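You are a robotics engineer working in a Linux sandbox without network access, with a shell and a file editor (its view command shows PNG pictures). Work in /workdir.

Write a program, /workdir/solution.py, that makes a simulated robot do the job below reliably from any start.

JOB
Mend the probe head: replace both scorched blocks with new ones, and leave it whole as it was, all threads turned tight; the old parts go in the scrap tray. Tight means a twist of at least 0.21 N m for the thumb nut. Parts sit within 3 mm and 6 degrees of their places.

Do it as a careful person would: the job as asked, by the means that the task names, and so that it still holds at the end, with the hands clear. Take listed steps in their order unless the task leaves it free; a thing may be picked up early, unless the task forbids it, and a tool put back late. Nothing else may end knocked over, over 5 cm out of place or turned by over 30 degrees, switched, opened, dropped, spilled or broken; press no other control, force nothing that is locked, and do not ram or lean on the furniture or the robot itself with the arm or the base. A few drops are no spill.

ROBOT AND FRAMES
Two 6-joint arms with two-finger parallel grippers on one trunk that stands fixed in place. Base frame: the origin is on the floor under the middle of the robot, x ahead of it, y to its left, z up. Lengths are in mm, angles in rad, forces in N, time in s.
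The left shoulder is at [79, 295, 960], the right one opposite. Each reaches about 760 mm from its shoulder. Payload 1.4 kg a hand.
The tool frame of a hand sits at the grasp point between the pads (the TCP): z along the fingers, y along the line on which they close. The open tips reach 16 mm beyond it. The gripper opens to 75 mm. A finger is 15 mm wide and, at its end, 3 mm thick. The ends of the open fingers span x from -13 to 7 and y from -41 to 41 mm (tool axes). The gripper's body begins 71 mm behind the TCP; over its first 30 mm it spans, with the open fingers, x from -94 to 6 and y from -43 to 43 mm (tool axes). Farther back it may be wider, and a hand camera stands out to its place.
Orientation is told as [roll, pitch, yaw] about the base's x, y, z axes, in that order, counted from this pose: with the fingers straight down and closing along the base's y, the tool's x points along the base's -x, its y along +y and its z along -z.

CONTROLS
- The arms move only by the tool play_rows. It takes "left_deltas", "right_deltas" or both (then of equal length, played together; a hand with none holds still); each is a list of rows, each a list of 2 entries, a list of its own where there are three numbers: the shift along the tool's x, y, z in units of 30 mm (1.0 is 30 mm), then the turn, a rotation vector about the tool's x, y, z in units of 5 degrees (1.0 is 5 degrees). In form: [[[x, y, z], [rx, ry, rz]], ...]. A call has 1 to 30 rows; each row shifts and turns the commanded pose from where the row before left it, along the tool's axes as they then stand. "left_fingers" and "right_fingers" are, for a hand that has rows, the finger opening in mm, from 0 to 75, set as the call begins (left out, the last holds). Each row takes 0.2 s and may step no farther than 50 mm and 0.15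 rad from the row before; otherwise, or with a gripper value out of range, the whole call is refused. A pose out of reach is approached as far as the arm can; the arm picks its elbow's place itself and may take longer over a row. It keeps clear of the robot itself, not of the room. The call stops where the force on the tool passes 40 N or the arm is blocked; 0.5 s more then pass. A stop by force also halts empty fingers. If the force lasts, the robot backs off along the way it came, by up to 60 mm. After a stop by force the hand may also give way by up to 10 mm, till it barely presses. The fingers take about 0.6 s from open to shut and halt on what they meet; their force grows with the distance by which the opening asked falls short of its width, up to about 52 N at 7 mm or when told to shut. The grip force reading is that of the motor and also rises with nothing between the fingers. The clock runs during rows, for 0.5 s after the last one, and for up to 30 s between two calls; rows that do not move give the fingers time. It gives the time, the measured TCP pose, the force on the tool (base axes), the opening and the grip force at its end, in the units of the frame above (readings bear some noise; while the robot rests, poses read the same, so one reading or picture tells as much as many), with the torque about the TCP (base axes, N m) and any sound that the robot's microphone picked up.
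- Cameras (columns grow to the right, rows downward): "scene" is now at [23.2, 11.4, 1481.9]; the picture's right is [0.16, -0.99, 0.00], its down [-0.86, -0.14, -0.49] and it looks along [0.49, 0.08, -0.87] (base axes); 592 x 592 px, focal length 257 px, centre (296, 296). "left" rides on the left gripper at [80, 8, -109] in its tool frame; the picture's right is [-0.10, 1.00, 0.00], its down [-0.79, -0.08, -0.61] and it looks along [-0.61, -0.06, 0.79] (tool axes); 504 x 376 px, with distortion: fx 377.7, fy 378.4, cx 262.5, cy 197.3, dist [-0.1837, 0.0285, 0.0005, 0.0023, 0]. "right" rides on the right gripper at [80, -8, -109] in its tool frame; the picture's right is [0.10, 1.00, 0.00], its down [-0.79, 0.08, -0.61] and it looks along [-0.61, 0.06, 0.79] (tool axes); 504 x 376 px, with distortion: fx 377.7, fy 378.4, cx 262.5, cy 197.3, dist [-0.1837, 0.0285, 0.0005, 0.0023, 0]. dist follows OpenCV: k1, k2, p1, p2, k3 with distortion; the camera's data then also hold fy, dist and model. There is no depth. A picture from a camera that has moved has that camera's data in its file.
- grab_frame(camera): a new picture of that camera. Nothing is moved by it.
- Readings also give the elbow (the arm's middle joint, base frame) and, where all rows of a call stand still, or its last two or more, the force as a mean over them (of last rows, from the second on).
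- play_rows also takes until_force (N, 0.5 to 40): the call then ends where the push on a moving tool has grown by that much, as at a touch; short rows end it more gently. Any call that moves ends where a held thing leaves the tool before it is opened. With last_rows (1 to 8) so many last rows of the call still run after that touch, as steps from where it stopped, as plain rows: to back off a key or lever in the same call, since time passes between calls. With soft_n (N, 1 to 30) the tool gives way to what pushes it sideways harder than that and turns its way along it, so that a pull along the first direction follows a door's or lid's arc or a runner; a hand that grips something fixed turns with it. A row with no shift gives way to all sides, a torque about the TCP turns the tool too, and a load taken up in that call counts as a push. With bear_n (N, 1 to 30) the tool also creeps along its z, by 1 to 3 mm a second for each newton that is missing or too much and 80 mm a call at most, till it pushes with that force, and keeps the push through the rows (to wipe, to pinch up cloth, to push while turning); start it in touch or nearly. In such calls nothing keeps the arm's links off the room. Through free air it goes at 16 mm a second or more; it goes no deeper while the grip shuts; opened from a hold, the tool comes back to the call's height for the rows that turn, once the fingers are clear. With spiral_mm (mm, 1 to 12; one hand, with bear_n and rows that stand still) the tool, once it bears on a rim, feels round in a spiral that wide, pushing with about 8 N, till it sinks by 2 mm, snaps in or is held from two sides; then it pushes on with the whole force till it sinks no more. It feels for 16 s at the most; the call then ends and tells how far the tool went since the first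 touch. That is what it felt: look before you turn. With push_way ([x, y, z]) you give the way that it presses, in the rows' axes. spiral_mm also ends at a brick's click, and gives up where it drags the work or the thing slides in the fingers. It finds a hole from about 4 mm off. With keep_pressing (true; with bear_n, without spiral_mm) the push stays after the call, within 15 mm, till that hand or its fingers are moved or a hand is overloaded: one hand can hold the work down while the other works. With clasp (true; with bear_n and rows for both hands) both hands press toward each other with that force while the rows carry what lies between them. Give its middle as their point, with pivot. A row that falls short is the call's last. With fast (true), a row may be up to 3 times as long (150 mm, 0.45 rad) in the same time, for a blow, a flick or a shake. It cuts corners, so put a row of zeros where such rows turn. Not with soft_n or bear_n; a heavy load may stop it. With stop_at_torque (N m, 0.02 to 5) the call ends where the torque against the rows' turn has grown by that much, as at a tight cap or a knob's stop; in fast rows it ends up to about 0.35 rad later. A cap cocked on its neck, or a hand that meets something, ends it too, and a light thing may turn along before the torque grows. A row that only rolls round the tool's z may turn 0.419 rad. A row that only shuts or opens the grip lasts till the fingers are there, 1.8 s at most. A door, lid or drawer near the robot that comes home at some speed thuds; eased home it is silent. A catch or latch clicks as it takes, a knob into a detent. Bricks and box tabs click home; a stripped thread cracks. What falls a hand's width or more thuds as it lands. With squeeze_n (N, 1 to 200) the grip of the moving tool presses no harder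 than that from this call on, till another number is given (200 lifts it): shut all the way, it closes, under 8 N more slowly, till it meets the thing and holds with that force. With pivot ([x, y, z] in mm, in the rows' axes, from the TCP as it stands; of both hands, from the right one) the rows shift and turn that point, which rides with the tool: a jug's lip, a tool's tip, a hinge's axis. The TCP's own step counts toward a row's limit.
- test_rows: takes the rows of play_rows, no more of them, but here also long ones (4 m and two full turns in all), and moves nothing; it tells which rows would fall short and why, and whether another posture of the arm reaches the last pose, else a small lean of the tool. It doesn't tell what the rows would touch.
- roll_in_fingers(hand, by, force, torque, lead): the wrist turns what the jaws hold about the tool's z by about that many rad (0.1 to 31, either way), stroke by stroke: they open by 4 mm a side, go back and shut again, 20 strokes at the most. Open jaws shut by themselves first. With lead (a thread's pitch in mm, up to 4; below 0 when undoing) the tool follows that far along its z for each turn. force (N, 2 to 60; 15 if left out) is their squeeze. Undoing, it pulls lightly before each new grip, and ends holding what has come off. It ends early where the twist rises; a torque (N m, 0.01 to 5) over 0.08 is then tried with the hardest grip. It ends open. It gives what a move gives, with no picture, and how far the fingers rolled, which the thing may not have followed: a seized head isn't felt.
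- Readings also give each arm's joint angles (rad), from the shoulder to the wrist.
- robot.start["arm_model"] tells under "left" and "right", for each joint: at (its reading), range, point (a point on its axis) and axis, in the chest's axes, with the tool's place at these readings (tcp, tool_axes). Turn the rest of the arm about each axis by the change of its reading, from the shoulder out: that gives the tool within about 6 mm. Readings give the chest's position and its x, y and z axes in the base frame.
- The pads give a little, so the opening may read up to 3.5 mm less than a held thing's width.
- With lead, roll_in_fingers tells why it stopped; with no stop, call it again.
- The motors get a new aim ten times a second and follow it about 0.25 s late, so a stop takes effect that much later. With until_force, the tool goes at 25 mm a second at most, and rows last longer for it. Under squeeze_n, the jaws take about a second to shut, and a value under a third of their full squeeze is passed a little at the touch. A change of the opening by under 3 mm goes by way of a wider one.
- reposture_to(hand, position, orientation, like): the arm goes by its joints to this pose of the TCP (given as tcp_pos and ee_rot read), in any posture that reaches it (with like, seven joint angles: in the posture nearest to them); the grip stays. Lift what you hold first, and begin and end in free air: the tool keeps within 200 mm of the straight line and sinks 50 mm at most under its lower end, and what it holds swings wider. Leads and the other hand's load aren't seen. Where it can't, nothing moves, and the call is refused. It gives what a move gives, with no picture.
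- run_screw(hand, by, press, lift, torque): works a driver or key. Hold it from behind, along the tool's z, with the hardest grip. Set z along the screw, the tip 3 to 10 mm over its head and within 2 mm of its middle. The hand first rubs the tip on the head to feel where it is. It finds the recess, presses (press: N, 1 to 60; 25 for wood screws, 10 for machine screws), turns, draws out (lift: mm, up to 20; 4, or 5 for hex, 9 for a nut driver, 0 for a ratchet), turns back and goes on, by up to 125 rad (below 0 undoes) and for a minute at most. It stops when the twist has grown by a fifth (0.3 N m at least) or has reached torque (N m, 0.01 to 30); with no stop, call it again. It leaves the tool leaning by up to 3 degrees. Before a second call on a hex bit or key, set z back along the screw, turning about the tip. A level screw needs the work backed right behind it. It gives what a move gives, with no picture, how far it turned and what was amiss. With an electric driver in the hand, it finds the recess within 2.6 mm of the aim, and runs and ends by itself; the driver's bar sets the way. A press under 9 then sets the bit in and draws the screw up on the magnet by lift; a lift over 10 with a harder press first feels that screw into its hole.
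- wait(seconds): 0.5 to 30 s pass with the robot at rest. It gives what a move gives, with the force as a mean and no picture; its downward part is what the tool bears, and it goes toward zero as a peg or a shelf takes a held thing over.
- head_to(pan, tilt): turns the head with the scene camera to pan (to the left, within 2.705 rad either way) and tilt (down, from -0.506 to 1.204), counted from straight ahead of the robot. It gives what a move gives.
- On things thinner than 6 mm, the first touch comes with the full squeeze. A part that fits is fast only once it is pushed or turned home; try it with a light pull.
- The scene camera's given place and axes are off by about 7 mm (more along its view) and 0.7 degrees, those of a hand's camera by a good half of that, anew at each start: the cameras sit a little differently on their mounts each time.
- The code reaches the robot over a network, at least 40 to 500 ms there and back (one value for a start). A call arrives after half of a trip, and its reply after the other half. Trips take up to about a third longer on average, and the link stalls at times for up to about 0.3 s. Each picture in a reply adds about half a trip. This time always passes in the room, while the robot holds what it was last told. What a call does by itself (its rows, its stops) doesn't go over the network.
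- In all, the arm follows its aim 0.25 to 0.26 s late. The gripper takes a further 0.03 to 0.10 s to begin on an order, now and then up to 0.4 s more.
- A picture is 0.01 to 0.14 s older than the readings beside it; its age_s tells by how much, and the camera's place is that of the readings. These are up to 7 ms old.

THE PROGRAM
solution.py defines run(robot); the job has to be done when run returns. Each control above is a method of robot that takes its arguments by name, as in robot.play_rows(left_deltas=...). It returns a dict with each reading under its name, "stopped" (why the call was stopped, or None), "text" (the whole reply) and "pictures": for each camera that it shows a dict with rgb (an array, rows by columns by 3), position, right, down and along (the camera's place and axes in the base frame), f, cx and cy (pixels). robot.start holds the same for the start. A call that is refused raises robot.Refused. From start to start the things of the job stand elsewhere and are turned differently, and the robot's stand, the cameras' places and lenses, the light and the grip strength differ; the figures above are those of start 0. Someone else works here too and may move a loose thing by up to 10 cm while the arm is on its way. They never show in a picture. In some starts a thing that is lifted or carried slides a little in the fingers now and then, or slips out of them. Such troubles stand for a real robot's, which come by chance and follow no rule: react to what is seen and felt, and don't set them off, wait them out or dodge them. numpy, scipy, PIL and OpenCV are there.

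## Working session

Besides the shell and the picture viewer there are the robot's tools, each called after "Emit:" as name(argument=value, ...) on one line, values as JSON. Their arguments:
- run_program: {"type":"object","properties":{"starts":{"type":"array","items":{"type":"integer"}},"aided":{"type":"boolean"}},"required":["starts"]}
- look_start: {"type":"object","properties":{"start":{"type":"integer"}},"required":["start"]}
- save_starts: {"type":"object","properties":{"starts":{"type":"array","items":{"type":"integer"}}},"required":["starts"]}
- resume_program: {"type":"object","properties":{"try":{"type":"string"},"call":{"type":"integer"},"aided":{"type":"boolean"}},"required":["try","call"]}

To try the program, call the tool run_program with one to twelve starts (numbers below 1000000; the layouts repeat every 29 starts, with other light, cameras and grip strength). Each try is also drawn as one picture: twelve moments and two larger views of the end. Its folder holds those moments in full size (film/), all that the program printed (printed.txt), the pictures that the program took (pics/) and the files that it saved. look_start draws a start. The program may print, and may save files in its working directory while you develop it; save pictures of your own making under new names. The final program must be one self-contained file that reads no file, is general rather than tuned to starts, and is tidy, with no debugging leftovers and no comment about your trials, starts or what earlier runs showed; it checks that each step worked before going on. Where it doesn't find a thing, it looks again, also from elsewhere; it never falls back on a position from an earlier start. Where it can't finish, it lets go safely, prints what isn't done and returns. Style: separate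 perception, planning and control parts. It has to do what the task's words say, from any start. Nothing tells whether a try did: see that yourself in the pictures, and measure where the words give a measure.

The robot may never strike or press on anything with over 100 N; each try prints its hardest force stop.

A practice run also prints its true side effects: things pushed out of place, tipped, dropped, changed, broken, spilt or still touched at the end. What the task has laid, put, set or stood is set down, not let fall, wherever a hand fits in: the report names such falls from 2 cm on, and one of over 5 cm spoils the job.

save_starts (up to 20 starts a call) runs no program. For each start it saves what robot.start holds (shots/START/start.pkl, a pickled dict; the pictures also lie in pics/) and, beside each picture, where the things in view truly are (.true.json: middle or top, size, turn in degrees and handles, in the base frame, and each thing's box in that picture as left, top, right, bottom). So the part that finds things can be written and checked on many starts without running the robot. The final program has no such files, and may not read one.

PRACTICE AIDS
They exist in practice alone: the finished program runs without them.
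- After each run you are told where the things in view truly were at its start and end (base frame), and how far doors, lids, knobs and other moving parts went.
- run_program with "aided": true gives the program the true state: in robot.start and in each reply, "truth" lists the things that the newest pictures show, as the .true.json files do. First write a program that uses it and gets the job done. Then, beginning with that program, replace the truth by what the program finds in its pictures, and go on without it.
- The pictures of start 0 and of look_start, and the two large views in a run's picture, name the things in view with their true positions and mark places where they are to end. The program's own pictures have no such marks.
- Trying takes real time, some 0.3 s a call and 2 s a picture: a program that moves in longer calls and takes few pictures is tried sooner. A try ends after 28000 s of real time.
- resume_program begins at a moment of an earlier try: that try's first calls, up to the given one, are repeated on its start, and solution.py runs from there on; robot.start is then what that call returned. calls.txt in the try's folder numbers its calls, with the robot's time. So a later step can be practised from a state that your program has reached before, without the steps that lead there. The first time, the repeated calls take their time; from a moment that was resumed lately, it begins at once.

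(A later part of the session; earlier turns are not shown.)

```bash
cd /workdir && cat src/g_grasps.py src/j_handling.py
```

```text
# =============================================================================
# Planning, part 3: grips, strokes and places to look from
# =============================================================================

TIP_CORNERS = np.array([[5.5, 0, 17.5], [-4, 0, 17.5], [-8.5, 0, 14.8]])
STROKE_OPENING, WIDEST_TURN = 41.0, 80 * DEG


def grip_pose(point, yaw, tilt):
    """The hand with its pads over a point, and the lowest corner of its tips as high as that point."""
    axes = hand_pose(np.zeros(3), yaw, tilt)[..., :3, :3]
    lowest = (axes[..., 2, :] @ TIP_CORNERS.T).min(axis=-1)
    return poses(point - rotate(axes, PAD) * [1, 1, 0] - lowest[..., None] * UP, axes)


def hold_in(tool, part):
    """A part's pose in the tool's frame. If it is round from above, its x is taken the way that the fingers lean."""
    place = part.place
    if part.is_round_from_above():
        ahead, top = np.cross(tool[:3, 1], UP), UP * np.sign(place[2, 2])
        ahead *= -1 if ahead @ tool[:3, 2] < -1e-6 else 1
        place = pose(place[:3, 3], np.column_stack([ahead, np.cross(top, ahead), top]))
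    return inverse(tool) @ place


class Grip:
    """A pose of one hand round a part: the width that it will hold, and how far it opens on the way there.

    A stretched grip is askew or short of the part's middle, and only good for bringing it nearer.
    """

    def __init__(self, side, tool, part, width, opening, cost, stretched):
        self.side, self.tool, self.hold = side, tool, hold_in(tool, part)
        self.width, self.opening, self.cost, self.stretched = width, opening, cost, stretched
        self.target = None


def grip_choices(part):
    """Each way to take hold of a part as it lies: the tips' points, the yaws, the width, the stretch and a cost."""
    form, place = part.form, part.place
    underside = apply(place, form.middle)[2] - np.abs(place[2, :3]) @ form.size / 2
    free, tipped = part.state == "loose" and not form.long, lean_of(place) > TIPPED
    if part.is_round_from_above():
        sides, stretches = [(np.arange(0, 360, 15) * DEG, 1)], [(0, 0), (0, -4)]
    else:
        sides = [(math.atan2(place[1, axis], place[0, axis]) + np.array([-90, 90]) * DEG, axis)
                 for axis in (*form.grip_axes, 2) if abs(place[2, axis]) < 0.4]
        stretches = list(itertools.product((0, 12, 24, 36, 45), (0, 6)))
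    lifts = form.tip_heights + ((0.5 * form.size[1],) if tipped and not part.is_round_from_above() else ())
    for (rank, lift), (yaws, axis), (skew, short) in itertools.product(enumerate(lifts), sides,
                                                                       stretches if free else [(0, 0)]):
        width, endwise = np.ptp(form.corners[:, axis]), axis == 2
        middle = apply(place, UP * width / 2 if endwise else form.middle)
        yaws = np.unique(np.add.outer(yaws, [-skew * DEG, skew * DEG]))
        points = np.r_[middle[:2], underside + lift] - short * spins(UP, yaws)[:, :, 0]
        yield points, yaws, width, (skew * DEG, short or endwise), 0.4 * rank + skew / 10 + abs(short) / 3 + 5 * endwise


def grips(model, scene, part, tilts=TILTS):
    """The grips that one arm can take on a part, the best first."""
    found = []
    for points, yaws, width, (skew, short), extra in grip_choices(part):
        tools = grip_pose(points[:, None], yaws[:, None], np.array(tilts)).reshape(-1, 4, 4)
        for play, narrow in ((12.0, 0.0), (6.0, 0.7)):
            opening = width + play + 20 * math.sin(skew)
            costs = Space(model, scene, opening, part, width=width).costs(tools) + extra + narrow
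            found += [Grip(model.side, tool, part, width, opening, cost, bool(skew or short))
                      for tool, cost in zip(tools[np.isfinite(costs)], costs[np.isfinite(costs)])]
            tools = tools[~np.isfinite(costs)]
    return sorted(found, key=lambda grip: grip.cost)


def from_above(places, hold):
    """At which of the poses of a held part the hand would come from above."""
    back, _, down = hold[:3, :3] @ places[:, 2, :3].T
    return (down < -math.cos(TILTS.max() + 3 * DEG)) & (back < -math.sin(TILTS.min() - 3 * DEG))


def best_target(model, scene, part, hold, width, targets, leeway=False):
    """The best of the targets (poses and their costs) for a held part, with its cost; None if none will do.

    A grip is planned without leeway, so that it still gets there with leeway if it turns out a little different.
    """
    places, costs = (values[from_above(targets[0], hold)] for values in targets)
    space = Space(model, scene, width + (5 if leeway else 8), part, width=width, leeway=leeway)
    for lift, first in itertools.product((2.5, 8.0) if leeway else (0.0,), range(0, len(places), 400)):
        batch = slice(first, first + 400)
        tools = shifted(places[batch] @ inverse(hold), UP * lift)
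        totals = space.costs(tools, least_room=LEAST_ROOM / 2 if leeway else LEAST_ROOM) + costs[batch]
        if np.isfinite(totals).any():
            return places[batch][totals.argmin()], totals.min()
    return None, np.inf


def best_hop(models, scene, part, targets, effort=None, straight_only=False, tilts=TILTS):
    """The best grip that takes a part to one of the targets, or None. Effort: a further cost for each grip."""
    choices = [(grip.cost + (effort(grip) if effort else 0), grip, model) for model in models
               for grip in grips(model, scene, part, tilts)
               if from_above(targets[0], grip.hold).any() and not (straight_only and grip.stretched)]
    best, best_cost, by_hold = None, np.inf, {}
    for cost, grip, model in sorted(choices, key=lambda choice: choice[0]):
        if cost + targets[1].min() > best_cost - 0.2 or len(by_hold) == 60:
            break
        key = grip.side, *np.rint(50 * grip.hold).flat
        if key not in by_hold:
            by_hold[key] = best_target(model, scene, part, grip.hold, grip.width, targets)
        grip.target, extra = by_hold[key]
        if cost + extra < best_cost:
            best, best_cost = grip, cost + extra
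    return best


def ways_to_lie(part):
    """The axes with which a part may be set down: as upright as one turn of the wrist gets it, or else as it lies."""
    lean = lean_of(part.place)
    axis = [0, 1, 0] if part.is_round_from_above() else unit(np.cross(part.place[2, :3], UP))
    return [spins(axis, max(0.0, lean - WIDEST_TURN))] + [part.place[:3, :3]] * (lean > TIPPED)


def aside_spots(models, scene, part, ways=2):
    """Spots on the bench for a part, in the first so many ways to lie. Where it stays tipped, a grip can go on."""
    spots, spot_costs = scene.bench_spots(part)
    options = []
    for rank, rest in enumerate(map(part.form.resting, ways_to_lie(part)[:ways])):
        places, costs = spots @ rest, spot_costs + 10 * rank
        if lean_of(rest) > TIPPED:
            places, costs, tilt = places[:3000], costs[:3000], min(lean_of(rest), WIDEST_TURN) / 2
            top = places[:, :3, 0 if rest[2, 2] < -0.9 else 2]
            tips, yaws = spots[:3000, :3, 3] + UP * 3.5, np.arctan2(-top[:, 1], -top[:, 0])
            onward = grip_pose(tips, yaws, tilt + 5 * DEG), grip_pose(tips, yaws + math.pi, 5 * DEG - tilt)
            costs = costs + np.min([Space(model, scene, 45, part).costs(tools) for model in models for tools in onward],
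                                   axis=0)
        options.append((places[np.isfinite(costs)], costs[np.isfinite(costs)]))
    return ranked(*map(np.concatenate, zip(*options)))


def scrap_spots(models, scene, block):
    """Spots in the scrap tray. Those for the first block leave a handy one for the second."""
    places, costs = scene.tray_spots(block)
    if len(places) and not scene.those("old", "scrapped"):
        middles = (places @ pose(block.form.middle))[:, :3, 3]
        tips = middles * [1, 1, 0] + UP * (BENCH_Z + TRAY_FLOOR + BLOCK_FOOT[2])
        yaws = np.arctan2(places[:, 1, 0], places[:, 0, 0])
        onward = np.min([Space(model, scene, 36, block).costs(grip_pose(tips, yaws, tilt * DEG))
                         for model in models for tilt in (0, 20, -24)], axis=0)
        apart = np.linalg.norm(tips[:, None] - tips, axis=2) > 52
        costs = costs + np.where(apart, np.minimum(onward + costs, 3), 3).min(axis=1)
    return ranked(places, costs)


def relay_spots(models, scene, part, targets, tilts):
    """Spots on the bench from which an arm can take a part on to one of the targets."""
    places, costs = (values[:3000] for values in scene.bench_spots(part))
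    for target in targets[0][::max(1, len(targets[0]) // 100)]:
        arrived = Part(part.name, part.kind, target, target)
        choices = [(grip, model) for model in models for grip in grips(model, scene, arrived, tilts)]
        if choices and len(places):
            grip, model = min(choices, key=lambda choice: choice[0].cost)
            space, tool = Space(model, scene, grip.opening + 10, part), inverse(grip.hold)
            turns = (0,) if part.kind == "plate" else (0, math.pi)
            costs = costs + np.min([space.costs(places @ upright([0, 0, 0], yaw) @ tool) for yaw in turns], axis=0)
            return ranked(places[np.isfinite(costs)], costs[np.isfinite(costs)])
    return places[:0], costs[:0]


class Strokes:
    """How one arm turns a nut: with this tilt, between two yaws."""

    def __init__(self, side, tilt, low, high):
        self.side, self.tilt, self.low, self.high = side, tilt, low, high

    def tool(self, nut_bottom, yaw):
        return grip_pose(nut_bottom + UP * NUT_HUB, yaw, self.tilt)

    def yaw(self, tool):
        middle = (self.low + self.high) / 2
        return middle + wrap(math.atan2(-tool[0, 1], tool[1, 1]) - middle)


def plan_strokes(models, scene, nut):
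    """The arm and tilt that give the longest strokes on a nut's stud, or None."""
    best, best_score = None, -np.inf
    for model in models:
        space = Space(model, scene, STROKE_OPENING, nut)
        toward = nut.seat[:3, 3] - model.linkage.shoulder
        yaws = math.atan2(toward[1], toward[0]) + np.arange(-135, 136, 3) * DEG
        for tilt in np.arange(0, 41, 5) * DEG:
            costs = space.costs(Strokes(model.side, tilt, 0, 0).tool(nut.seat[:3, 3], yaws), 30)
            for steps in (60, 50, 40, 30, 20):
                worst = np.lib.stride_tricks.sliding_window_view(costs, steps + 1).max(axis=1)
                score = 2 * math.log(steps) - worst.min() - 0.6 * tilt
                if score > best_score:
                    first = worst.argmin()
                    best, best_score = Strokes(model.side, tilt, yaws[first], yaws[first + steps]), score
    return best


def viewpoints(model, scene, point, distance):
    """Poses from which the hand's camera sees a point above the fingers, and their costs."""
    eye, sight = np.array([80.0, 0.0, -109.0]), unit(np.array([-0.45, 0.0, 0.89]))
    yaws, tilts = (grid.ravel() for grid in np.meshgrid(np.arange(0, 360, 15), [-25, -12, 0, 12, 24, 36]))
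    axes = hand_pose(np.zeros(3), yaws * DEG, tilts * DEG)[:, :3, :3]
    tools = poses(point - axes @ (eye + sight * distance), axes)
    space = Space(model, scene, FULL_OPENING)
    costs = space.costs(tools, 0) + 4 * (1 + (axes @ sight)[:, 2]) + np.maximum(45 - space.gaps(tools), 0) / 15
    screen = Shape().add(MOUNT_SCREEN)
    if scene.leaflet is not None:
        screen.add(LEAFLET, scene.leaflet, only_hiding=True)
    hidden = [screen.hides(apply(tool, eye), point[None])[0] for tool in tools]
    return tools, np.where(hidden, np.inf, costs)


def standoff(tool, distance):
    """The pose from which the hand looks at what it is about to grip."""
    return shifted(tool, unit(UP - 0.6 * tool[:3, 2]) * distance)
# =============================================================================
# Control, part 3: handling the parts
# Targets are given as functions that tell poses and their costs, since each look may change them.
# =============================================================================

FITTING_TILTS = TILTS[np.abs(TILTS) < 30 * DEG]
LIGHT_TOUCH, SETTING_PUSH, SEATING_PUSH, STUCK_PULL = 3.5, 6.5, 10.0, 14.0


class Handler(Looker):
    """Picks parts up, puts them down, and fits them to the head."""

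    def pick(self, part, targets, models=None, **limits):
        """Takes a part with a grip that suits one of the targets. Gives the arm, or None if there is no such grip."""
        looked = []

        def is_in_view(grip):
            return bool(looked) and looked[-1].side == grip.side and near_each_other(looked[-1].tool, grip.tool)

        def effort(grip):
            failures = sum(likeness(grip.tool, tool) for tool in part.failed_grips)
            return self.effort(grip.side, grip.tool) + failures + (0 if is_in_view(grip) else 0.8 * len(looked))

        for _ in range(7):
            grip = best_hop(models or self.models, self.scene, part, targets(), effort, **limits)
            if grip is None:
                return None
            arm = self.arms[grip.side]
            if not arm.calibrated:
                self.calibrate(arm)
            elif is_in_view(grip):
                part.failed_grips.append(grip.tool)
                self.take(arm, part, grip)
                part.failed_grips.clear()
                return arm
            else:
                self.travel(arm, standoff(grip.tool, 36), grip.opening)
                self.make_sure_of(arm, part)
                looked.append(grip)
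        raise Trouble(f"no grip on the {part.name} could be settled on")

    def make_sure_of(self, arm, part):
        view = self.look(arm, part)
        if part.state == "fitted":
            if not view.fixed:
                raise Trouble("the camera does not find the head under the hand")
        elif not self.see_part(arm, part, view):
            part.state = "lost"
            raise Trouble(f"the {part.name} is no longer where it was")

    def take(self, arm, part, grip):
        """From just above a part: goes down round it, grips it and lifts it clear."""
        depth = apply(part.place, part.form.corners)[:, 2].max() - apply(grip.tool, TIP_CORNERS)[:, 2].min()
        above = shifted(grip.tool, UP * (depth + 2))
        self.check(arm, arm.move(above, fingers=grip.opening))
        arm.settle(above, 1.4, 3.0, 1.0 * DEG)
        for _ in range(2):
            stop = arm.nudge(UP * (grip.tool[2, 3] - arm.height() - 0.5), 9, until_force=14)
            if stop or arm.height() < grip.tool[2, 3] + 4 or arm.push() > LIGHT_TOUCH:
                break
        if stop or arm.height() > grip.tool[2, 3] + 4:
            raise Trouble(f"the fingers met something on their way down to the {part.name}")
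        arm.settle(grip.tool, 1.8, 0.9, 1.3 * DEG)
        arm.set_fingers(0)
        if not grip.width - 4.5 < arm.opening() < grip.width + (12 if grip.stretched else 2.5):
            found = arm.opening()
            arm.set_fingers(grip.opening)
            raise Trouble(f"the fingers closed to {found:.0f} mm, which is not the {part.name}")
        height = 24 if part.state == "fitted" else 18
        part.place = grip.tool @ grip.hold
        arm.load_up(part, grip.width)
        self.check(arm, arm.nudge(UP * height, 8))
        if arm.push() < -STUCK_PULL:
            raise Trouble(f"the {part.name} does not come up")

    def fetch(self, part, targets, models=None, tilts=FITTING_TILTS):
        """Takes a part with a grip that suits one of the targets, by way of the bench if need be."""
        for _ in range(4):
            arm = self.pick(part, targets, models, straight_only=True, tilts=tilts)
            if arm:
                return arm
            spots = partial(relay_spots, models or self.models, self.scene, part, targets(), tilts)
            arm = self.pick(part, spots)
            if arm:
                self.set_aside(arm, spots)
            elif part.stands_free():
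                break
            else:
                self.move_aside(part)
        raise Trouble(f"no hand can take the {part.name} to its place")

    def look_with_load(self, arm):
        """A view that also renews how the held part sits in the fingers."""
        view = self.look(arm)
        hold, slid = fit_held(view, arm.load.form, arm.grasp)
        if hold is not None:
            arm.hold, arm.grasp = hold, hold if slid else arm.grasp
        return view

    def target_for(self, arm, places, costs):
        """The best of the poses for a hand's load, or None."""
        return best_target(arm.model, self.scene, arm.load, arm.grasp, arm.width, (places, costs), leeway=True)[0]

    def sink(self, arm, force, drop=0.0, beyond=16.0):
        """Lowers the hand by most of a drop, and on in short steps until it presses with a force."""
        lowest = arm.height() - drop - beyond
        if drop > 4.5:
            arm.nudge(UP * (3 - drop), 8, until_force=14)
        for _ in range(round(beyond)):
            self.check(arm)
            if arm.push() >= force or arm.height() < lowest or arm.nudge(-UP * (2.0 if arm.push() < 3 else 1.3)):
                break
        self.check(arm)

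    def let_go(self, arm, state, place):
        """Eases off what the hand presses on, opens the fingers and rises."""
        arm.unload(state, place)
        arm.nudge(UP * np.clip(arm.push() / 4, 0.5, 3))
        arm.set_fingers(arm.opening() + 9)
        self.check(arm, arm.nudge(UP * 30, 12))

    def put_down(self, arm, targets, hover, confirm):
        """Sets the held part down on the best of the targets. From a look at it, confirm gives its pose or None."""
        part, barred = arm.load, []
        for _ in range(8):
            places, costs = targets()
            fresh = np.ones(len(places), bool)
            for other in barred:
                fresh &= np.linalg.norm(places[:, :3, 3] - other[:3, 3], axis=1) > 20
            place = self.target_for(arm, places[fresh], costs[fresh])
            if place is None:
                break
            try:
                self.travel(arm, shifted(place, UP * hover) @ inverse(arm.hold))
            except NoWay:
                barred.append(place)
                continue
            place = confirm(self.look_with_load(arm), place)
            if place is not None and self.target_for(arm, place[None], np.zeros(1)) is not None:
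                tool = place @ inverse(arm.hold)
                self.check(arm, arm.move(shifted(tool, UP * 7), 12))
                self.sink(arm, SETTING_PUSH, arm.height() - tool[2, 3])
                if arm.height() > tool[2, 3] + 10:
                    barred.append(place)
                    self.check(arm, arm.nudge(UP * hover, 8))
                    continue
                place = shifted(place, difference(arm.load_place(), place)[:3] * [1, 1, 0])
                return self.let_go(arm, "loose" if lean_of(place) < 3 * DEG else "lost", place)
        raise Trouble(f"there is no place to set the {part.name} down")

    def set_aside(self, arm, spots=None):
        """Sets the held part down on the bare bench."""
        form, scene = arm.load.form, self.scene

        def confirm(view, place):
            others = Shape().add(form.shape, arm.load_place()).add(scene.obstacles())
            if is_bare(view, apply(on_bench(place), ring(*form.size[:2] + 10, 0, 6)), others):
                return place
            scene.kept_free.add(Shape().box(10, 10, 0, 10), on_bench(place))
            return None

        self.put_down(arm, spots or partial(aside_spots, self.models, scene, arm.load), 18, confirm)

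    def move_aside(self, part):
        """Takes a part from where it lies to the bare bench."""
        for ways, _ in enumerate(ways_to_lie(part), 1):
            arm = self.pick(part, partial(aside_spots, self.models, self.scene, part, ways))
            if arm:
                return self.set_aside(arm)
        raise Trouble(f"no hand can take the {part.name}")

    def scrap(self, block):
        """Sets an old block down in the scrap tray."""
        scene, spots = self.scene, partial(scrap_spots, self.models, self.scene, block)

        def confirm(view, place):
            before = scene.trays["red"]
            if not self.see_tray("red", view):
                self.set_aside(arm)
                self.search_tray("red")
                raise Trouble("the scrap tray was no longer where it had been")
            moved = scene.trays["red"] @ inverse(before) @ place
            return moved if near_each_other(moved, place, 12) else None

        arm = self.fetch(block, spots, tilts=TILTS)
        self.put_down(arm, spots, TRAY_SIZES["red"][2] + 6, confirm)
        self.make_sure_of(arm, block)

    def align(self, arm, seat):
        """Holds the part just short of entering its seat, by what the camera shows of the part and of the head."""
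        form = arm.load.form
        self.travel(arm, shifted(seat, UP * form.hover) @ inverse(arm.hold))
        for _ in range(2):
            if not self.look_with_load(arm).fixed:
                raise Trouble("the camera does not find the head under the hand")
            if lean_of(arm.load_place()) > 9 * DEG:
                raise Trouble(f"the {arm.load.name} sits askew in the fingers")
            tool = shifted(seat, UP * (form.rim + 4)) @ inverse(arm.hold)
            drop = arm.height() - tool[2, 3]
            if drop > 6:
                arm.settle(shifted(tool, UP * drop), 1.5, 4.0, 1.0 * DEG)
                self.check(arm, arm.nudge(UP * (tool[2, 3] - arm.height()), 10))
            arm.settle(tool, 0.7, 2.5, 0.5 * DEG)

    def circle_round(self, arm, radius=4.0):
        """Leads the command out and back along a spiral, swinging a part that isn't round to and fro."""
        shares = np.linspace(0, 1, 25)[1:]
        angles, sizes = 6 * math.pi * shares, np.minimum(0.4 + 0.75 * shares, 4.2 * (1 - shares))
        changes = np.zeros((len(shares), 6))
        changes[:, 0], changes[:, 1] = radius * sizes * np.cos(angles), radius * sizes * np.sin(angles)
        changes[:, 5] = (0 if arm.load.form.round else 1.2 * DEG) * sizes * np.sin(1.7 * angles)
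        self.check(arm, arm.play(corrected(np.tile(arm.command, (len(changes), 1, 1)), changes)))

    def feel_in(self, arm, seat):
        """Lowers the aligned part onto its seat. Where it catches, it is tried again a little to each side."""
        form = arm.load.form
        force = SETTING_PUSH if form.round else SEATING_PUSH

        def rise():
            """How far the part is above its seat, allowing for the hand's give."""
            return arm.load_place()[2, 3] - seat[2, 3] + 0.06 * max(arm.push(), 0)

        self.sink(arm, force, rise() - form.rim, form.rim + 10)
        for offset in np.vstack([[0, 0], circle(1.7, sides=5)[[0, 2, 4, 1, 3]]]):
            if rise() < min(3.0, 0.55 * form.rim):
                return True
            self.check(arm, arm.nudge(UP * (2 + arm.push() / 3.5)))
            if rise() > form.rim - 1:
                aside = (seat - arm.load_place())[:2, 3] + offset
                arm.settle(shifted(arm.where(), np.r_[aside, 0]), 0.6, 4.0, 1.0 * DEG)
            self.sink(arm, LIGHT_TOUCH, beyond=form.rim + 10)
            if rise() > min(3.0, 0.55 * form.rim):
                self.circle_round(arm)
            self.sink(arm, force, beyond=form.rim + 10)
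        return rise() < min(3.0, 0.55 * form.rim)

    def lift_off(self, arm, seat):
        self.check(arm, arm.nudge(UP * (seat[2, 3] + arm.load.form.hover - arm.load_place()[2, 3] - arm.lag()[2]), 8))

    def fit(self, part, seats):
        """Puts a block or the plate on one of the seats."""
        targets = np.array(seats), np.zeros(len(seats))
        arm = self.fetch(part, lambda: targets)
        for _ in range(4):
            seat = self.target_for(arm, *targets)
            if seat is None:
                raise Trouble(f"the {part.name} sits too far askew in the fingers")
            self.align(arm, seat)
            if self.feel_in(arm, seat):
                part.seat = seat
                self.let_go(arm, "fitted", seat)
                return self.check_seat(arm, part)
            self.lift_off(arm, seat)
        raise Trouble(f"the {part.name} does not go in")

    def check_seat(self, arm, part):
        """Looks at a part that has just been fitted, from elsewhere too if it doesn't seem to be in its seat."""
        further = (view for _, view in self.views_of(part.seat[:3, 3], 200, 2, part))
        rises = (self.rise_over(part.seat, part, view) for view in itertools.chain([self.look(arm, part)], further))
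        part.secure = any(rise is not None and rise < SEAT_PLAY for rise in rises)
        if not part.secure:
            part.state = "lost"
            raise Trouble(f"the {part.name} is not in its seat")

    def come_clear(self, arm):
        """After trouble: lets go of what isn't a load, or of a load that is stuck, and rises."""
        if arm.load and not arm.holds():
            arm.unload("lost")
        if not arm.load and arm.opening() > 5 and arm.reading("grasp_force") > 10:
            arm.set_fingers(arm.opening() + 10)
        if Space(arm.model, self.scene, arm.opening(), arm.load, arm.hold).gaps(arm.where()[None], True)[0] < 15:
            start = arm.height()
            stop = arm.nudge(UP * (25 - arm.lag()[2]), 8, until_force=25)
            if arm.load and ("force" in (stop or "") or arm.push() < -STUCK_PULL):
                self.sink(arm, LIGHT_TOUCH, arm.height() - start)
                self.let_go(arm, "lost", None)
```

```bash
cd /workdir && cat src/i_looking.py src/f_planning.py
```

```text
# =============================================================================
# Control, part 2: going places and looking
# =============================================================================


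class Looker:
    """The two arms and the head camera, with what they have found out about the bench."""

    def __init__(self, robot):
        self.link = Link(robot)
        self.arms = {side: Arm(self.link, side) for side in ("left", "right")}
        self.models = [arm.model for arm in self.arms.values()]
        self.scene = None

    def draw_in(self, arm, swing=PARK_SWING):
        """Parks an arm before anything is known: straight back toward its shoulder, then round."""
        outward = arm.where()[:2, 3] - arm.model.linkage.shoulder[:2]
        now = math.atan2(outward[1], outward[0]) * math.copysign(1, arm.model.linkage.shoulder[1])
        back, parked = park_pose(arm.model, now), park_pose(arm.model, swing)
        way = np.concatenate([sweep(arm.model, arm.where(), back), sweep(arm.model, back, parked)])
        self.check(arm, arm.follow(way))
        arm.parked = swing == PARK_SWING

    def park(self, arm):
        if not arm.parked:
            self.go(arm, park_pose(arm.model))
            arm.parked = True

    def travel(self, arm, goal, fingers=None):
        for other in self.arms.values():
            if other is not arm:
                self.park(other)
        self.go(arm, goal, fingers)

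    def go(self, arm, goal, fingers=None):
        arm.anchor()
        space = Space(arm.model, self.scene, max(arm.opening(), fingers or 0), arm.load, arm.hold)
        way = space.route(arm.where(), goal)
        if way is None:
            way = space.route_by(arm.where(), park_pose(arm.model), goal)
        if way is None:
            raise NoWay(f"there is no free way for the {arm.side} hand")
        self.check(arm, arm.follow(way, step=26 if arm.load else 36, fingers=fingers))

    def check(self, arm, stop=None):
        """Raises trouble if the load is gone or the last move was stopped."""
        if arm.load and not arm.holds():
            raise Trouble(f"the {arm.unload('lost').name} slipped out of the fingers")
        if stop:
            raise Trouble(f"the {arm.side} hand was stopped: {stop}")

    def overview(self, pan, tilt=1.0):
        """A view of the head camera, with the robot's own mount masked."""
        self.link.call("head_to", pan=float(pan), tilt=float(tilt))
        picture = self.link.picture("scene")
        return View(picture, picture.given_pose).mask(MOUNT_SCREEN, 0)

    def survey(self):
        """Finds the head, the trays, the leaflet and the bare bench, with the arms in two places if need be."""
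        unread = []
        for swing, pan in ((PARK_SWING, 0.0), (-45 * DEG, 0.0), (-45 * DEG, -0.7), (-45 * DEG, 0.7),
                           (PARK_SWING, -0.7), (PARK_SWING, 0.7)):
            for arm in self.arms.values():
                self.draw_in(arm, swing)
            unread.append(self.overview(pan))
            head = None if self.scene else find_head(unread[-1])
            if head is not None:
                self.scene = Scene(head)
            while self.scene and unread:
                self.read_overview(unread.pop())
            if self.scene and len(self.scene.trays) == 2 and self.scene.leaflet is not None:
                break
        for arm in self.arms.values():
            if not arm.parked:
                self.draw_in(arm)
        if self.scene is None:
            raise Trouble("the probe head is not to be seen")

    def read_overview(self, view):
        scene = self.scene
        scene.bench.add(view)
        for colour in sorted(TRAYS.keys() - scene.trays.keys()):
            fit = find_tray(view, colour, scene.head[:3, 3])
            if fit:
                scene.trays[colour] = on_bench(fit.place)
        if scene.leaflet is None:
            scene.leaflet = find_leaflet(view, scene.head)

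    def look(self, arm, without=None):
        """A view of the camera of a hand in free air. Where it shows the head, the hand learns its true pose by it."""
        picture, scene = arm.picture(), self.scene
        self.check(arm)
        shape = scene.landmark(without)
        if arm.load:
            shape.add(arm.load.form.shape, inverse(scene.head) @ arm.load_place(), only_hiding=True)
        hint = None if arm.calibrated else find_head(View(picture, arm.camera()))
        found = arm.locate(picture, shape, scene.head, hint)
        arm.anchor()
        if found:
            arm.learn(*found)
        tool = found[0] if found else arm.where()
        return View(picture, tool @ inverse(arm.tool_in_camera), tool, bool(found)).mask(MOUNT_SCREEN, 3)

    def effort(self, side, tools):
        """A small cost for the way that a hand has to go."""
        arm = self.arms[side]
        joints = arm.model.linkage.solve(tools)[0]
        return 0.25 * np.abs(joints - arm.joints()).max(axis=-1) + 0.3 * arm.parked

    def view_pose(self, models, point, distance, unlike):
        """The best arm and pose from which to see a point, turned away from some earlier poses."""
        choices = []
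        for model in models:
            tools, costs = viewpoints(model, self.scene, point, distance)
            costs = costs + 2 * sum(likeness(tools, other) for other in unlike) + self.effort(model.side, tools)
            choices.append((costs.min(), model.side, tools[costs.argmin()]))
        cost, side, tool = min(choices, key=lambda choice: choice[0])
        if not np.isfinite(cost):
            raise NoWay("no hand can get a view of that place")
        return self.arms[side], tool

    def calibrate(self, arm):
        """Lets a hand find itself by two pictures of the head, before it first goes near anything."""
        seen, fixes = [], 0
        while not arm.calibrated:
            if len(seen) == 5:
                raise Trouble(f"the {arm.side} camera does not find the head")
            point = self.scene.head[:3, 3] + UP * 30
            seen.append(self.view_pose([arm.model], point, 230 if fixes else 290, seen)[1])
            self.travel(arm, seen[-1], FULL_OPENING)
            fixes += self.look(arm).fixed
            arm.calibrated = fixes == 2

    def views_of(self, point, distance, count=3, without=None):
        """Goes and looks at a point from one side after another. Gives each view with its arm."""
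        seen = []
        for _ in range(count):
            try:
                arm = self.view_pose(self.models, point, distance, seen)[0]
                self.calibrate(arm)
                seen.append(self.view_pose([arm.model], point, distance, seen)[1])
                self.travel(arm, seen[-1], FULL_OPENING)
            except NoWay:
                continue
            yield arm, self.look(arm, without)

    def views_round(self, point, without=None, radius=120):
        """Views of a point, and then of the places round it."""
        middle = np.r_[point[:2], BENCH_Z + 15]
        yield from self.views_of(middle, 260, 2, without)
        for offset in circle(radius, sides=6):
            yield from self.views_of(middle + np.r_[offset, 0], 280, 1, without)

    def see_tray(self, colour, view):
        """Renews a tray's pose from a view. Tells whether the view shows it."""
        place = self.scene.trays.get(colour)
        fit = None if place is None else fit_tray(view, colour, place)
        if fit is None or fit.support < 0.75:
            moved = find_tray(view, colour, self.scene.head[:3, 3])
            fit = moved if fit is None or (moved and moved.support > fit.support + 0.1) else fit
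        if fit:
            self.scene.move_tray(colour, fit.place)
        return bool(fit)

    def search_tray(self, colour):
        """Looks for a tray round the place where it last was, or else round the head."""
        scene = self.scene
        views = self.views_round(scene.trays.get(colour, scene.head)[:3, 3], None, 120 if colour in scene.trays else 240)
        if not any(self.see_tray(colour, view) for _, view in views):
            raise Trouble(f"the {colour} tray is not to be found")

    def unknown_parts(self, kind, view, without=None, tipped=False):
        """Fits of the parts of a kind that a view shows, apart from those known to be there."""
        scene = self.scene
        known = [part.place[:2, 3] for part in scene.those(kind, "fitted", "loose", "scrapped") if part is not without]
        return [fit for fit in find_resting(view, FORMS[kind], scene.floor_at, scene.obstacles(without), tipped)
                if all(np.linalg.norm(fit.place[:2, 3] - point) > 15 for point in known)]

    def stray(self, part, view):
        """The fit of a part like this one that a view shows in any pose, nearest to its last place; or None."""
        return min(self.unknown_parts(part.kind, view, part, tipped=True), default=None,
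                   key=lambda fit: np.linalg.norm(fit.place[:2, 3] - part.place[:2, 3]))

    def see_part(self, arm, part, view):
        """Renews the pose of a loose part, also if it has been moved. Tells whether it is seen."""
        scene = self.scene
        if scene.tray_at(part.place[:3, 3]):
            self.see_tray(scene.tray_at(part.place[:3, 3]), view)
        fit = fit_near(view, part.form, part.place, scene.obstacles(part)) or self.stray(part, view)
        if fit:
            scene.lay(part, fit.place)
            arm.learn_height(float(np.clip(-fit.rise, -6, 6)))
        return bool(fit)

    def rise_over(self, seat, part, view):
        """How far above a seat a view shows a part, or None if it isn't there."""
        if not view.fixed:
            return None
        if part.kind == "nut":
            return nut_rise(view, seat, THREAD_TOP - NUT_SEAT)
        return seat_rise(view, part.form, seat, self.scene.obstacles(part))

    def sighting(self, part, view):
        """The pose in which a view shows a lost part, or None."""
        for colour in TRAYS:
            self.see_tray(colour, view)
        for seat in self.scene.open_seats(part):
            rise = self.rise_over(seat, part, view)
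            if rise is not None:
                return shifted(seat, UP * max(rise, 0))
        fit = self.stray(part, view) or fit_near(view, part.form, self.scene.standing(part.place),
                                                 self.scene.obstacles(part))
        return fit and fit.place

    def search(self, part):
        """Looks for a part round the place where it last was, until two views agree on how it lies."""
        for _, view in self.views_round(part.place[:3, 3]):
            sightings = [self.sighting(part, view)]
            if sightings[0] is None:
                continue
            for _, closer in self.views_of(apply(sightings[0], part.form.middle), 190):
                place = self.sighting(part, closer)
                if place is None:
                    continue
                if any(part.form.alike(place, earlier) for earlier in sightings):
                    return self.scene.found(part, place)
                sightings.append(place)
        raise Trouble(f"the {part.name} is not to be found")
# =============================================================================
# Planning, part 2: what stands where, and which poses and ways are free
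# =============================================================================

# The robot's mount: what it hides from the cameras, and what the hands keep out of.
MOUNT_SCREEN = Shape().box(350, 870, 818, 870)
MOUNT, GUARDED_ZONE = Shape().box(300, 810, 850, 897, x=3), Shape().box(300, 810, 815, 897, x=3)
# Balls (x, y, z, radius) round the hand that the robot itself keeps out of that zone, going by the commanded pose.
GUARDED = np.array([[x, way * y, z, radius] for way in (-1, 1) for x, y, z, radius in (
    (-10, 30, -10, 28), (-10, 30, -45, 28), (-12, 42, -75, 26), (-80, 42, -75, 26), (80, 5, -128, 20),
    (-40, 0, -130, 46), (-40, 0, -200, 46))], float)
# Along a finger: the tool's z, how far back in x the finger spreads there, and how thick it is.
FINGER_LEVELS = ((17.5, -6, 3), (12, -11, 4), (5, -17, 5), (-2, -23, 6.3), (-10, -30, 7.6), (-28, -45, 15),
                 (-50, -60, 25))
PARK_RADIUS, PARK_HEIGHT, PARK_SWING = 150.0, 990.0, 14 * DEG
TILTS = np.array([0, 10, 20, 28, 35, 41, 46, 50, -12, -24, -34, -42]) * DEG
LEAST_ROOM, LEAST_GAP, TRAVEL_GAP, SEAT_PLAY = 0.05, 0.7, 12.0, 2.0
# How far a way rises and how far it is drawn toward the shoulder, in the order of preference.
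DETOURS = sorted(itertools.product((0, 15, 30, 50, 80, 120, 160, 200), (0, 60, 130, 220, 320)),
                 key=lambda detour: detour[0] + 0.3 * detour[1])


class Part:
    """A loose part. Its state: "fitted" in the head, "loose", "held", "lost" or "scrapped"."""

    def __init__(self, name, kind, place, seat=None):
        self.name, self.kind, self.place, self.seat = name, kind, place, seat
        self.state = "loose" if seat is None else "fitted"
        self.secure, self.failed_grips = seat is not None, []

    @property
    def form(self):
        return FORMS[self.kind]

    def is_round_from_above(self):
        return self.form.round and abs(self.place[2, 2]) > 0.9

    def stands_free(self):
        """Whether it stands upright on the bench or in a tray."""
        return lean_of(self.place) < 3 * DEG and self.place[2, 3] < BENCH_Z + TRAY_FLOOR + 1


class Scene:
    """Everything that is known about the bench."""

    def __init__(self, head):
        self.head, self.leaflet, self.trays, self.parts, self.bench = head, None, {}, [], BenchMap()
        self.kept_free = Shape()

    def seat(self, x, height):
        return self.head @ pose([x, 0, height])

    def those(self, kind, *states):
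        return [part for part in self.parts if part.kind == kind and (not states or part.state in states)]

    def tray_at(self, point):
        """The colour of the tray that a point lies in, or None."""
        return next((colour for colour, place in self.trays.items() if within(point, place, TRAY_SIZES[colour])), None)

    def floor_at(self, point):
        """How high above the bench a thing stands at this point."""
        for plate in self.those("plate", "fitted", "loose"):
            if within(point, plate.place, PLATE_SIZE):
                return plate.place[2, 3] + PLATE_SIZE[2] - BENCH_Z
        return BASE_TOP if within(point, self.head, BASE_SIZE) else TRAY_FLOOR if self.tray_at(point) else 0.0

    def standing(self, place):
        """The pose of a thing that stands upright at this place."""
        return upright([*place[:2, 3], BENCH_Z + self.floor_at(place[:3, 3])], yaw_of(place))

    def lay(self, part, place):
        """Notes where a loose part is. Of its two like poses, it is given the one nearer to its last."""
        if lean_of(place) < TIPPED and place[:3, 0] @ part.place[:3, 0] < 0:
            place = place @ upright([0, 0, 0], math.pi)
        part.place = place
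        part.state = "scrapped" if part.kind == "old" and self.tray_at(place[:3, 3]) == "red" else "loose"

    def found(self, part, place):
        """Notes where a lost part is. It counts as fitted if it is down in a seat, a nut anywhere on its thread."""
        self.lay(part, place)
        play = THREAD_TOP - NUT_SEAT + 1.8 if part.kind == "nut" else SEAT_PLAY
        for seat in self.open_seats(part):
            if np.linalg.norm(place[:3, 3] - seat[:3, 3]) < play:
                part.state, part.seat, part.secure = "fitted", seat, part.kind != "nut"
                part.place = seat if part.secure else part.place

    def open_seats(self, part):
        return self.empty_sockets() if part.kind in ("old", "new") else [part.seat]

    def move_tray(self, colour, place):
        """Gives a tray a new pose. What stands in it goes along."""
        old = self.trays.get(colour, place)
        place = upright([*place[:2, 3], BENCH_Z], yaw_of(old) + wrap(yaw_of(place) - yaw_of(old), math.pi))
        for part in self.parts:
            if self.tray_at(part.place[:3, 3]) == colour:
                part.place = place @ inverse(old) @ part.place
        self.trays[colour] = place

    def obstacles(self, without=None):
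        shape = Shape().add(BASE, self.head, only_hiding=True)
        for x in STUD_X:
            shape.add(STUD, self.seat(x, 0), only_hiding=True)
        for colour, place in self.trays.items():
            shape.add(TRAYS[colour], place, only_hiding=True)
        if self.leaflet is not None:
            shape.add(LEAFLET, self.leaflet, only_hiding=True)
        for part in self.parts:
            if part is not without and part.state not in ("held", "lost"):
                shape.add(part.form.shape, part.place, only_hiding=True)
        return shape

    def landmark(self, without=None):
        """The head with what is fitted to it, in its own frame."""
        shape, to_head = Shape().add(BASE), inverse(self.head)
        fitted = [part for part in self.parts if part.state == "fitted"]
        for part in fitted:
            shape.add(part.form.shape, to_head @ part.place, only_hiding=part is without or not part.secure)
        for x in STUD_X:
            shape.add(STUD, pose([x, 0, 0]))
        for seat in self.empty_sockets():
            shape.add(SOCKET, to_head @ shifted(seat, -UP * BLOCK_SEAT))
        return shape

    def empty_sockets(self):
        taken = [part.place[:3, 3] for part in self.parts if part.state == "fitted"]
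        seats = [self.seat(x, BLOCK_SEAT) for x in SOCKET_X]
        return [seat for seat in seats if all(np.linalg.norm(point - seat[:3, 3]) > 10 for point in taken)]

    def free_spots(self, length, width, yaws, near):
        """Poses on the bare bench for a thing of this size, the nearest and roomiest first."""
        u, v, yaw = (grid.ravel() for grid in np.meshgrid(np.arange(-300, 301, 15), np.arange(-240, 241, 12), yaws))
        places = self.head @ planar(np.column_stack([u, v, 0 * u]), yaw)
        spine = np.outer(np.linspace(-0.5, 0.5, 1 + round(length / width) * 2) * (length - width), [1, 0, 0])
        points = rotate(places[:, None, :3, :3], spine) + places[:, None, :3, 3]
        room = self.bench.room(points).min(axis=1) - width / 2
        places, points, room = places[room > 8], points[room > 8], room[room > 8]
        solids = self.obstacles().solids + self.kept_free.solids
        room = np.minimum(room, clearance(solids, points + UP * 2, width / 2))
        costs = np.linalg.norm(places[:, :2, 3] - near[:2], axis=1) / 150 + np.maximum(36 - room, 0) / 10
        return ranked(places[room > 8], costs[room > 8])

    def bench_spots(self, part):
        """Upright poses on the bare bench for a part, near its seat or else near the head."""
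        near = (self.head if part.seat is None else part.seat)[:3, 3]
        if part.kind == "plate":
            return self.free_spots(*PLATE_SIZE[:2], np.array([0, 15, -15, 35, -35, 60, -60, 90, -90]) * DEG, near)
        return self.free_spots(36, 36, np.arange(0, 360, 30) * DEG, near)

    def tray_spots(self, block):
        """Poses in the scrap tray for a block, standing or lying as it does now; the roomiest first."""
        x, y, yaw = (grid.ravel() for grid in np.meshgrid(np.arange(-32, 33, 8), np.arange(-50, 51, 10),
                                                          np.arange(0, 360, 30) * DEG))
        places = self.trays["red"] @ planar(np.column_stack([x, y, 0 * x + TRAY_FLOOR]), yaw)
        places = places @ block.form.resting(block.place[:3, :3])
        outlines = (rotate(places[:, None, :3, :3], block.form.corners) + places[:, None, :3, 3]) * [1, 1, 0]
        room = clearance(self.obstacles(block).solids, outlines + UP * (BENCH_Z + 20), 0)
        return ranked(places[room > 6], np.maximum(15 - room[room > 6], 0) / 12)


def within(point, place, size):
    return bool((np.abs(apply(inverse(place), point)[:2]) < np.array(size[:2]) / 2).all())


def ranked(places, costs):
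    order = np.argsort(costs)
    return places[order], costs[order]


def clearance(solids, points, radii):
    """For each row of balls, their least distance from the convex solids."""
    points = np.asarray(points, np.float32)
    least = np.full(points.shape[:-2], 60.0)
    if points.size:
        flat = points.reshape(-1, 3)
        middle, half = (flat.max(axis=0) + flat.min(axis=0)) / 2, np.ptp(flat, axis=0) / 2
        for normals, offsets in solids:
            if (normals @ middle - np.abs(normals) @ half - offsets).max() - np.max(radii) < 60:
                gaps = (normals.astype(np.float32) @ flat.T - offsets.astype(np.float32)[:, None]).max(axis=0)
                least = np.minimum(least, (gaps.reshape(points.shape[:-1]) - radii).min(axis=-1))
    return least


def placed(balls, tools):
    """The middles of a hand's balls at each of its poses, and their radii."""
    return balls[:, :3] @ np.swapaxes(tools[:, :3, :3], 1, 2) + tools[:, None, :3, 3], balls[:, 3]


def hand_balls(opening, width=None):
    """Balls (x, y, z, radius) that fill out the hand, in the tool's frame. The large ones include a margin.

    With a width, the fingers' edges are also there as they stand when shut on that, lest they pinch a neighbour.
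    """
    fingers = [[5.5 + share * (back - 5.5), way * (opening / 2 + out * thickness * (1 - 0.6 * share)), z, 0]
               for z, back, thickness in FINGER_LEVELS for share in (0, 0.5, 1) for out in (0, 1) for way in (-1, 1)]
    if width:
        edges = np.linspace(FINGER_LEVELS[1], FINGER_LEVELS[4], 7)
        fingers += [[x, way * (width / 2 - 2), z, 1.5] for z, back, _ in edges for x in (5.5, back) for way in (-1, 1)]
    body = [[x, y, z, radius] for x, z, radius in ((-88, -66, 17), (-80, -86, 21), (-45, -86, 21), (-10, -86, 21))
            for y in (-30, 0, 30)]
    rest = [[86, 0, -116, 31], [40, 0, -125, 22], [-44, 0, -135, 45], [-44, 0, -185, 45], [-44, 0, -240, 58]]
    return np.array(fingers + body + rest, float)


def park_pose(model, swing=PARK_SWING):
    """High and near its own shoulder, swung outward a little."""
    yaw = math.copysign(1, model.linkage.shoulder[1]) * swing
    return hand_pose([*model.linkage.shoulder[:2] + PARK_RADIUS * np.array([math.cos(yaw), math.sin(yaw)]),
                      PARK_HEIGHT], yaw)


def sweep(model, start, end):
    """The way by the joints, kept to an even slope."""
    ends = model.aim(np.array([start, end]))[1]
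    shares = np.linspace(0, 1, 2 + int(np.abs(ends[1] - ends[0]) @ [40, 25, 25, 15, 15, 9]))[1:]
    tools = model.true_pose(ends[0] + np.outer(shares, ends[1] - ends[0]))
    level = tools.copy()
    level[:, 2, 3] = start[2, 3] + shares * (end[2, 3] - start[2, 3])
    return level if model.aim(level, 2)[2].min() > 0.02 else tools


class Space:
    """The room that one arm has, with the other one parked. The part is the one that it grips or is to grip."""

    def __init__(self, model, scene, opening, part=None, hold=None, width=None, leeway=False):
        self.model, self.balls, self.margin = model, hand_balls(opening, width), model.mount_margin - 4 * leeway
        parked = Shape().box(300, 190, PARK_HEIGHT - 25, 1400, 190, -1.12 * model.linkage.shoulder[1])
        self.solids = scene.obstacles(part).solids + MOUNT.solids + parked.solids + [(UP[None], np.array([BENCH_Z]))]
        self.load = None if part is None or hold is None else apply(hold, part.form.corners)

    def gaps(self, tools, loaded=False):
        balls = self.balls
        if loaded and self.load is not None:
            balls = np.vstack([balls, np.column_stack([self.load, np.zeros(len(self.load))])])
        gaps, near = clearance(self.solids, *placed(balls, tools)), tools[:, 0, 3] < 380
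        if near.any():
            guarded = clearance(GUARDED_ZONE.solids, *placed(GUARDED, self.model.aim(tools[near], 1)[0]))
            gaps[near] = np.minimum(gaps[near], guarded - self.margin)
        return gaps

    def costs(self, tools, rise=25.0, least_room=LEAST_ROOM):
        """How awkward each pose is; endless where the hand can't be there, or can't rise from there."""
        room = self.model.linkage.solve(tools)[1]
        near = np.flatnonzero(room > -0.6)
        costs = np.full(len(tools), np.inf)
        if len(near):
            room = np.minimum(*(self.model.aim(shifted(tools[near], UP * up), 2)[2] for up in (0, rise)))
            near, room = near[room > least_room], room[room > least_room]
            gaps = self.gaps(tools[near])
            gaps = np.minimum(gaps, self.gaps(shifted(tools[near], UP * 1.4 * rise)))
            tilt = np.arccos(np.clip(-tools[near, 2, 2], -1, 1))
            costs[near] = np.where(gaps > LEAST_GAP, 2 * tilt ** 2 + 6 * np.maximum(0.25 - room, 0)
                                   + 0.15 * np.maximum(5 - gaps, 0), np.inf)
        return costs

    def headroom(self, tool):
        """How far the joints let the hand rise straight up from a pose."""
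        room = self.model.aim(shifted(np.tile(tool, (40, 1, 1)), np.outer(np.arange(1, 41) * 5.0, UP)), 2)[2]
        return 5.0 * np.cumprod(room > 0.025).sum()

    def route(self, start, goal):
        """Poses on a free way: up, across and down, as low as it can be. None if there is none."""
        ends = np.array([start, goal])
        needs = np.minimum(self.gaps(ends, True), TRAVEL_GAP) - 1.5
        direct = straight(start, goal, 8)
        if near_each_other(start, goal, 45) and self.gaps(direct, True).min() > needs.min():
            return direct
        outward = (ends[:, :3, 3] - self.model.linkage.shoulder) * [1, 1, 0]
        best, best_spare, headroom = None, -6.0, [self.headroom(end) for end in ends]
        for rise, pull in DETOURS:
            raised = shifted(ends, np.clip(ends[:, 2, 3].min() + rise - ends[:, 2, 3], 0, headroom)[:, None] * UP)
            pulls = np.clip(np.linalg.norm(outward, axis=1) - 240, 0, pull)
            first, last = turning = shifted(raised, -unit(outward) * pulls[:, None])
            if (pull and pulls.max() < 0.5 * pull) or self.model.aim(turning, 2)[2].min() < 0.02:
                continue
            out, back = polyline(start, raised[0], first), polyline(last, raised[1], goal)
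            across = sweep(self.model, first, last)
            spare = min(self.gaps(across, True).min() - (TRAVEL_GAP - 1.5), self.gaps(out, True).min() - needs[0],
                        self.gaps(back, True).min() - needs[1])
            way = np.concatenate([out, across, back])
            if spare > best_spare and self.model.aim(way[3:], 2)[2].min() > 0:
                best, best_spare = way, spare
            if best_spare >= 0:
                break
        return best

    def route_by(self, start, middle, goal):
        legs = [self.route(start, middle), self.route(middle, goal)]
        return None if any(leg is None for leg in legs) else np.concatenate(legs)


def polyline(*corners):
    return np.concatenate([straight(start, end, 12) for start, end in zip(corners, corners[1:])])


def near_each_other(a, b, distance=25.0):
    change = difference(a, b)
    return np.linalg.norm(change[:3]) < distance and np.linalg.norm(change[3:]) < 10 * DEG


def likeness(tools, other):
    """How like another pose each of these is turned; nought from about 70 degrees on."""
    return np.maximum(1.6 - np.linalg.norm(tools[..., :3, :3] - other[:3, :3], axis=(-2, -1)), 0)


def squared(hold):
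    """A part's pose in the tool's frame once the closing fingers have turned its nearest face square to them."""
    axis = hold[:3, np.abs(hold[1, :3]).argmax()]
    spin = np.cross(axis * np.sign(axis[1]), [0, 1, 0])
    return pose(hold[:3, 3], turn(unit(spin) * math.asin(min(1.0, np.linalg.norm(spin)))) @ hold[:3, :3])
```

Emit:
run_program(starts=[203,205])

```text
start 203: the program ran to its end; ended at 974 s after 525 calls; force stops 0; side effects: none; picture: runs/028_start203/film.png
truly, at the start (base frame, mm): guard plate middle [460.0, 35.0, 757.0], turned -45.0 degrees; probe block middle [592.0, -173.0, 743.0], turned 57.0 degrees; probe block middle [446.0, 49.0, 747.0], turned -45.0 degrees; probe block middle [622.0, -98.0, 743.0], turned 129.0 degrees; probe block middle [500.0, -5.0, 747.0], turned -45.0 degrees; thumb nut middle [393.0, 102.0, 769.0], turned -45.0 degrees; thumb nut middle [526.0, -31.0, 769.0], turned -45.0 degrees; scorched block middle [419.0, 76.0, 747.0], turned -45.0 degrees; scorched block middle [473.0, 22.0, 747.0], turned -45.0 degrees; scrap tray top [353.0, 265.0, 724.0], turned -43.0 degrees; scrap tray middle [353.0, 265.0, 735.0], turned -43.0 degrees; green spares tray middle [609.0, -146.0, 728.0], turned -33.0 degrees; leaflet middle [739.0, 143.0, 853.0], turned -49.0 degrees
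truly, at the end (base frame, mm): guard plate middle [460.0, 36.0, 757.0], turned -45.0 degrees; probe block middle [473.0, 22.0, 747.0], turned -45.0 degrees; probe block middle [446.0, 49.0, 747.0], turned -45.0 degrees; probe block middle [419.0, 76.0, 747.0], turned -45.0 degrees; probe block middle [500.0, -5.0, 747.0], turned -45.0 degrees; thumb nut middle [393.0, 102.0, 769.0], turned 161.0 degrees; thumb nut middle [526.0, -31.0, 769.0], turned 29.0 degrees; scorched block middle [375.0, 287.0, 743.0], turned -89.0 degrees; scorched block middle [335.0, 267.0, 743.0], turned -88.0 degrees; scrap tray top [353.0, 265.0, 724.0], turned -43.0 degrees; scrap tray middle [353.0, 265.0, 735.0], turned -43.0 degrees; mailer right outer wall middle [-18.0, 499.0, 721.0], turned to 0.0 degrees (shut 90.0, open 0.0); mailer right front ear middle [-88.0, 439.0, 721.0], turned to -0.0 degrees (shut 90.0, open 0.0); mailer right lid wing middle [100.0, 643.0, 721.0], turned to 0.0 degrees (shut 90.0, open 0.0)
truly, parts that move: mailer right outer wall turns from 90 (shut) to 0 (open) degrees: 0 at the start, 0 to 0 on the way, 0 at the end; mailer right back ear turns from 90 (shut) to 0 (open) degrees: 0 at the start, 0 to 0 on the way, 0 at the end; mailer right front ear turns from 90 (shut) to 0 (open) degrees: -0 at the start, -0 to -0 on the way, -0 at the end; mailer right lid wing turns from 90 (shut) to 0 (open) degrees: 0 at the start, 0 to 0 on the way, 0 at the end; mailer right inner wall turns from 90 (shut) to 0 (open) degrees: 0 at the start, 0 to 0 on the way, 0 at the end
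The probe head is mended.

start 205: the program ran to its end; ended at 857 s after 482 calls; force stops 0; side effects: none; picture: runs/028_start205/film.png
truly, at the start (base frame, mm): guard plate middle [500.0, -50.0, 757.0], turned -90.0 degrees; probe block middle [477.0, -320.0, 743.0], turned 7.0 degrees; probe block middle [500.0, -31.0, 747.0], turned -90.0 degrees; probe block middle [541.0, -312.0, 743.0], turned 13.0 degrees; probe block middle [500.0, -107.0, 747.0], turned -90.0 degrees; thumb nut middle [500.0, 44.0, 769.0], turned -90.0 degrees; thumb nut middle [500.0, -144.0, 769.0], turned -90.0 degrees; scorched block middle [500.0, 7.0, 747.0], turned -90.0 degrees; scrap tray top [562.0, 153.0, 724.0], turned -100.0 degrees; green spares tray middle [509.0, -316.0, 728.0], turned -83.0 degrees; scrap tray middle [562.0, 153.0, 735.0], turned -100.0 degrees; leaflet middle [716.0, -173.0, 853.0], turned -87.0 degrees; fuse carton middle [430.0, 435.0, 728.0], turned -95.0 degrees
truly, at the end (base frame, mm): guard plate middle [500.0, -50.0, 757.0], turned -90.0 degrees; probe block middle [500.0, -69.0, 747.0], turned 90.0 degrees; probe block middle [500.0, -31.0, 747.0], turned -90.0 degrees; probe block middle [500.0, 7.0, 747.0], turned 90.0 degrees; probe block middle [500.0, -107.0, 747.0], turned -90.0 degrees; thumb nut middle [500.0, 44.0, 769.0], turned -92.0 degrees; thumb nut middle [500.0, -144.0, 769.0], turned -65.0 degrees; scorched block middle [575.0, 164.0, 743.0], turned -41.0 degrees; scorched block middle [527.0, 178.0, 743.0], turned 79.0 degrees; scrap tray top [562.0, 153.0, 724.0], turned -100.0 degrees; fuse carton middle [430.0, 435.0, 728.0], turned -95.0 degrees; green spares tray middle [509.0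, -316.0, 728.0], turned -83.0 degrees; screw carton middle [530.0, 438.0, 728.0], turned -87.0 degrees; mailer right inner wall middle [490.0, 546.0, 721.0], turned to 0.0 degrees (shut 90.0, open 0.0)
truly, parts that move: mailer right front ear turns from 90 (shut) to 0 (open) degrees: -0 at the start, -0 to -0 on the way, -0 at the end; mailer right inner wall turns from 90 (shut) to 0 (open) degrees: 0 at the start, 0 to 0 on the way, 0 at the end
The probe head is mended.
```

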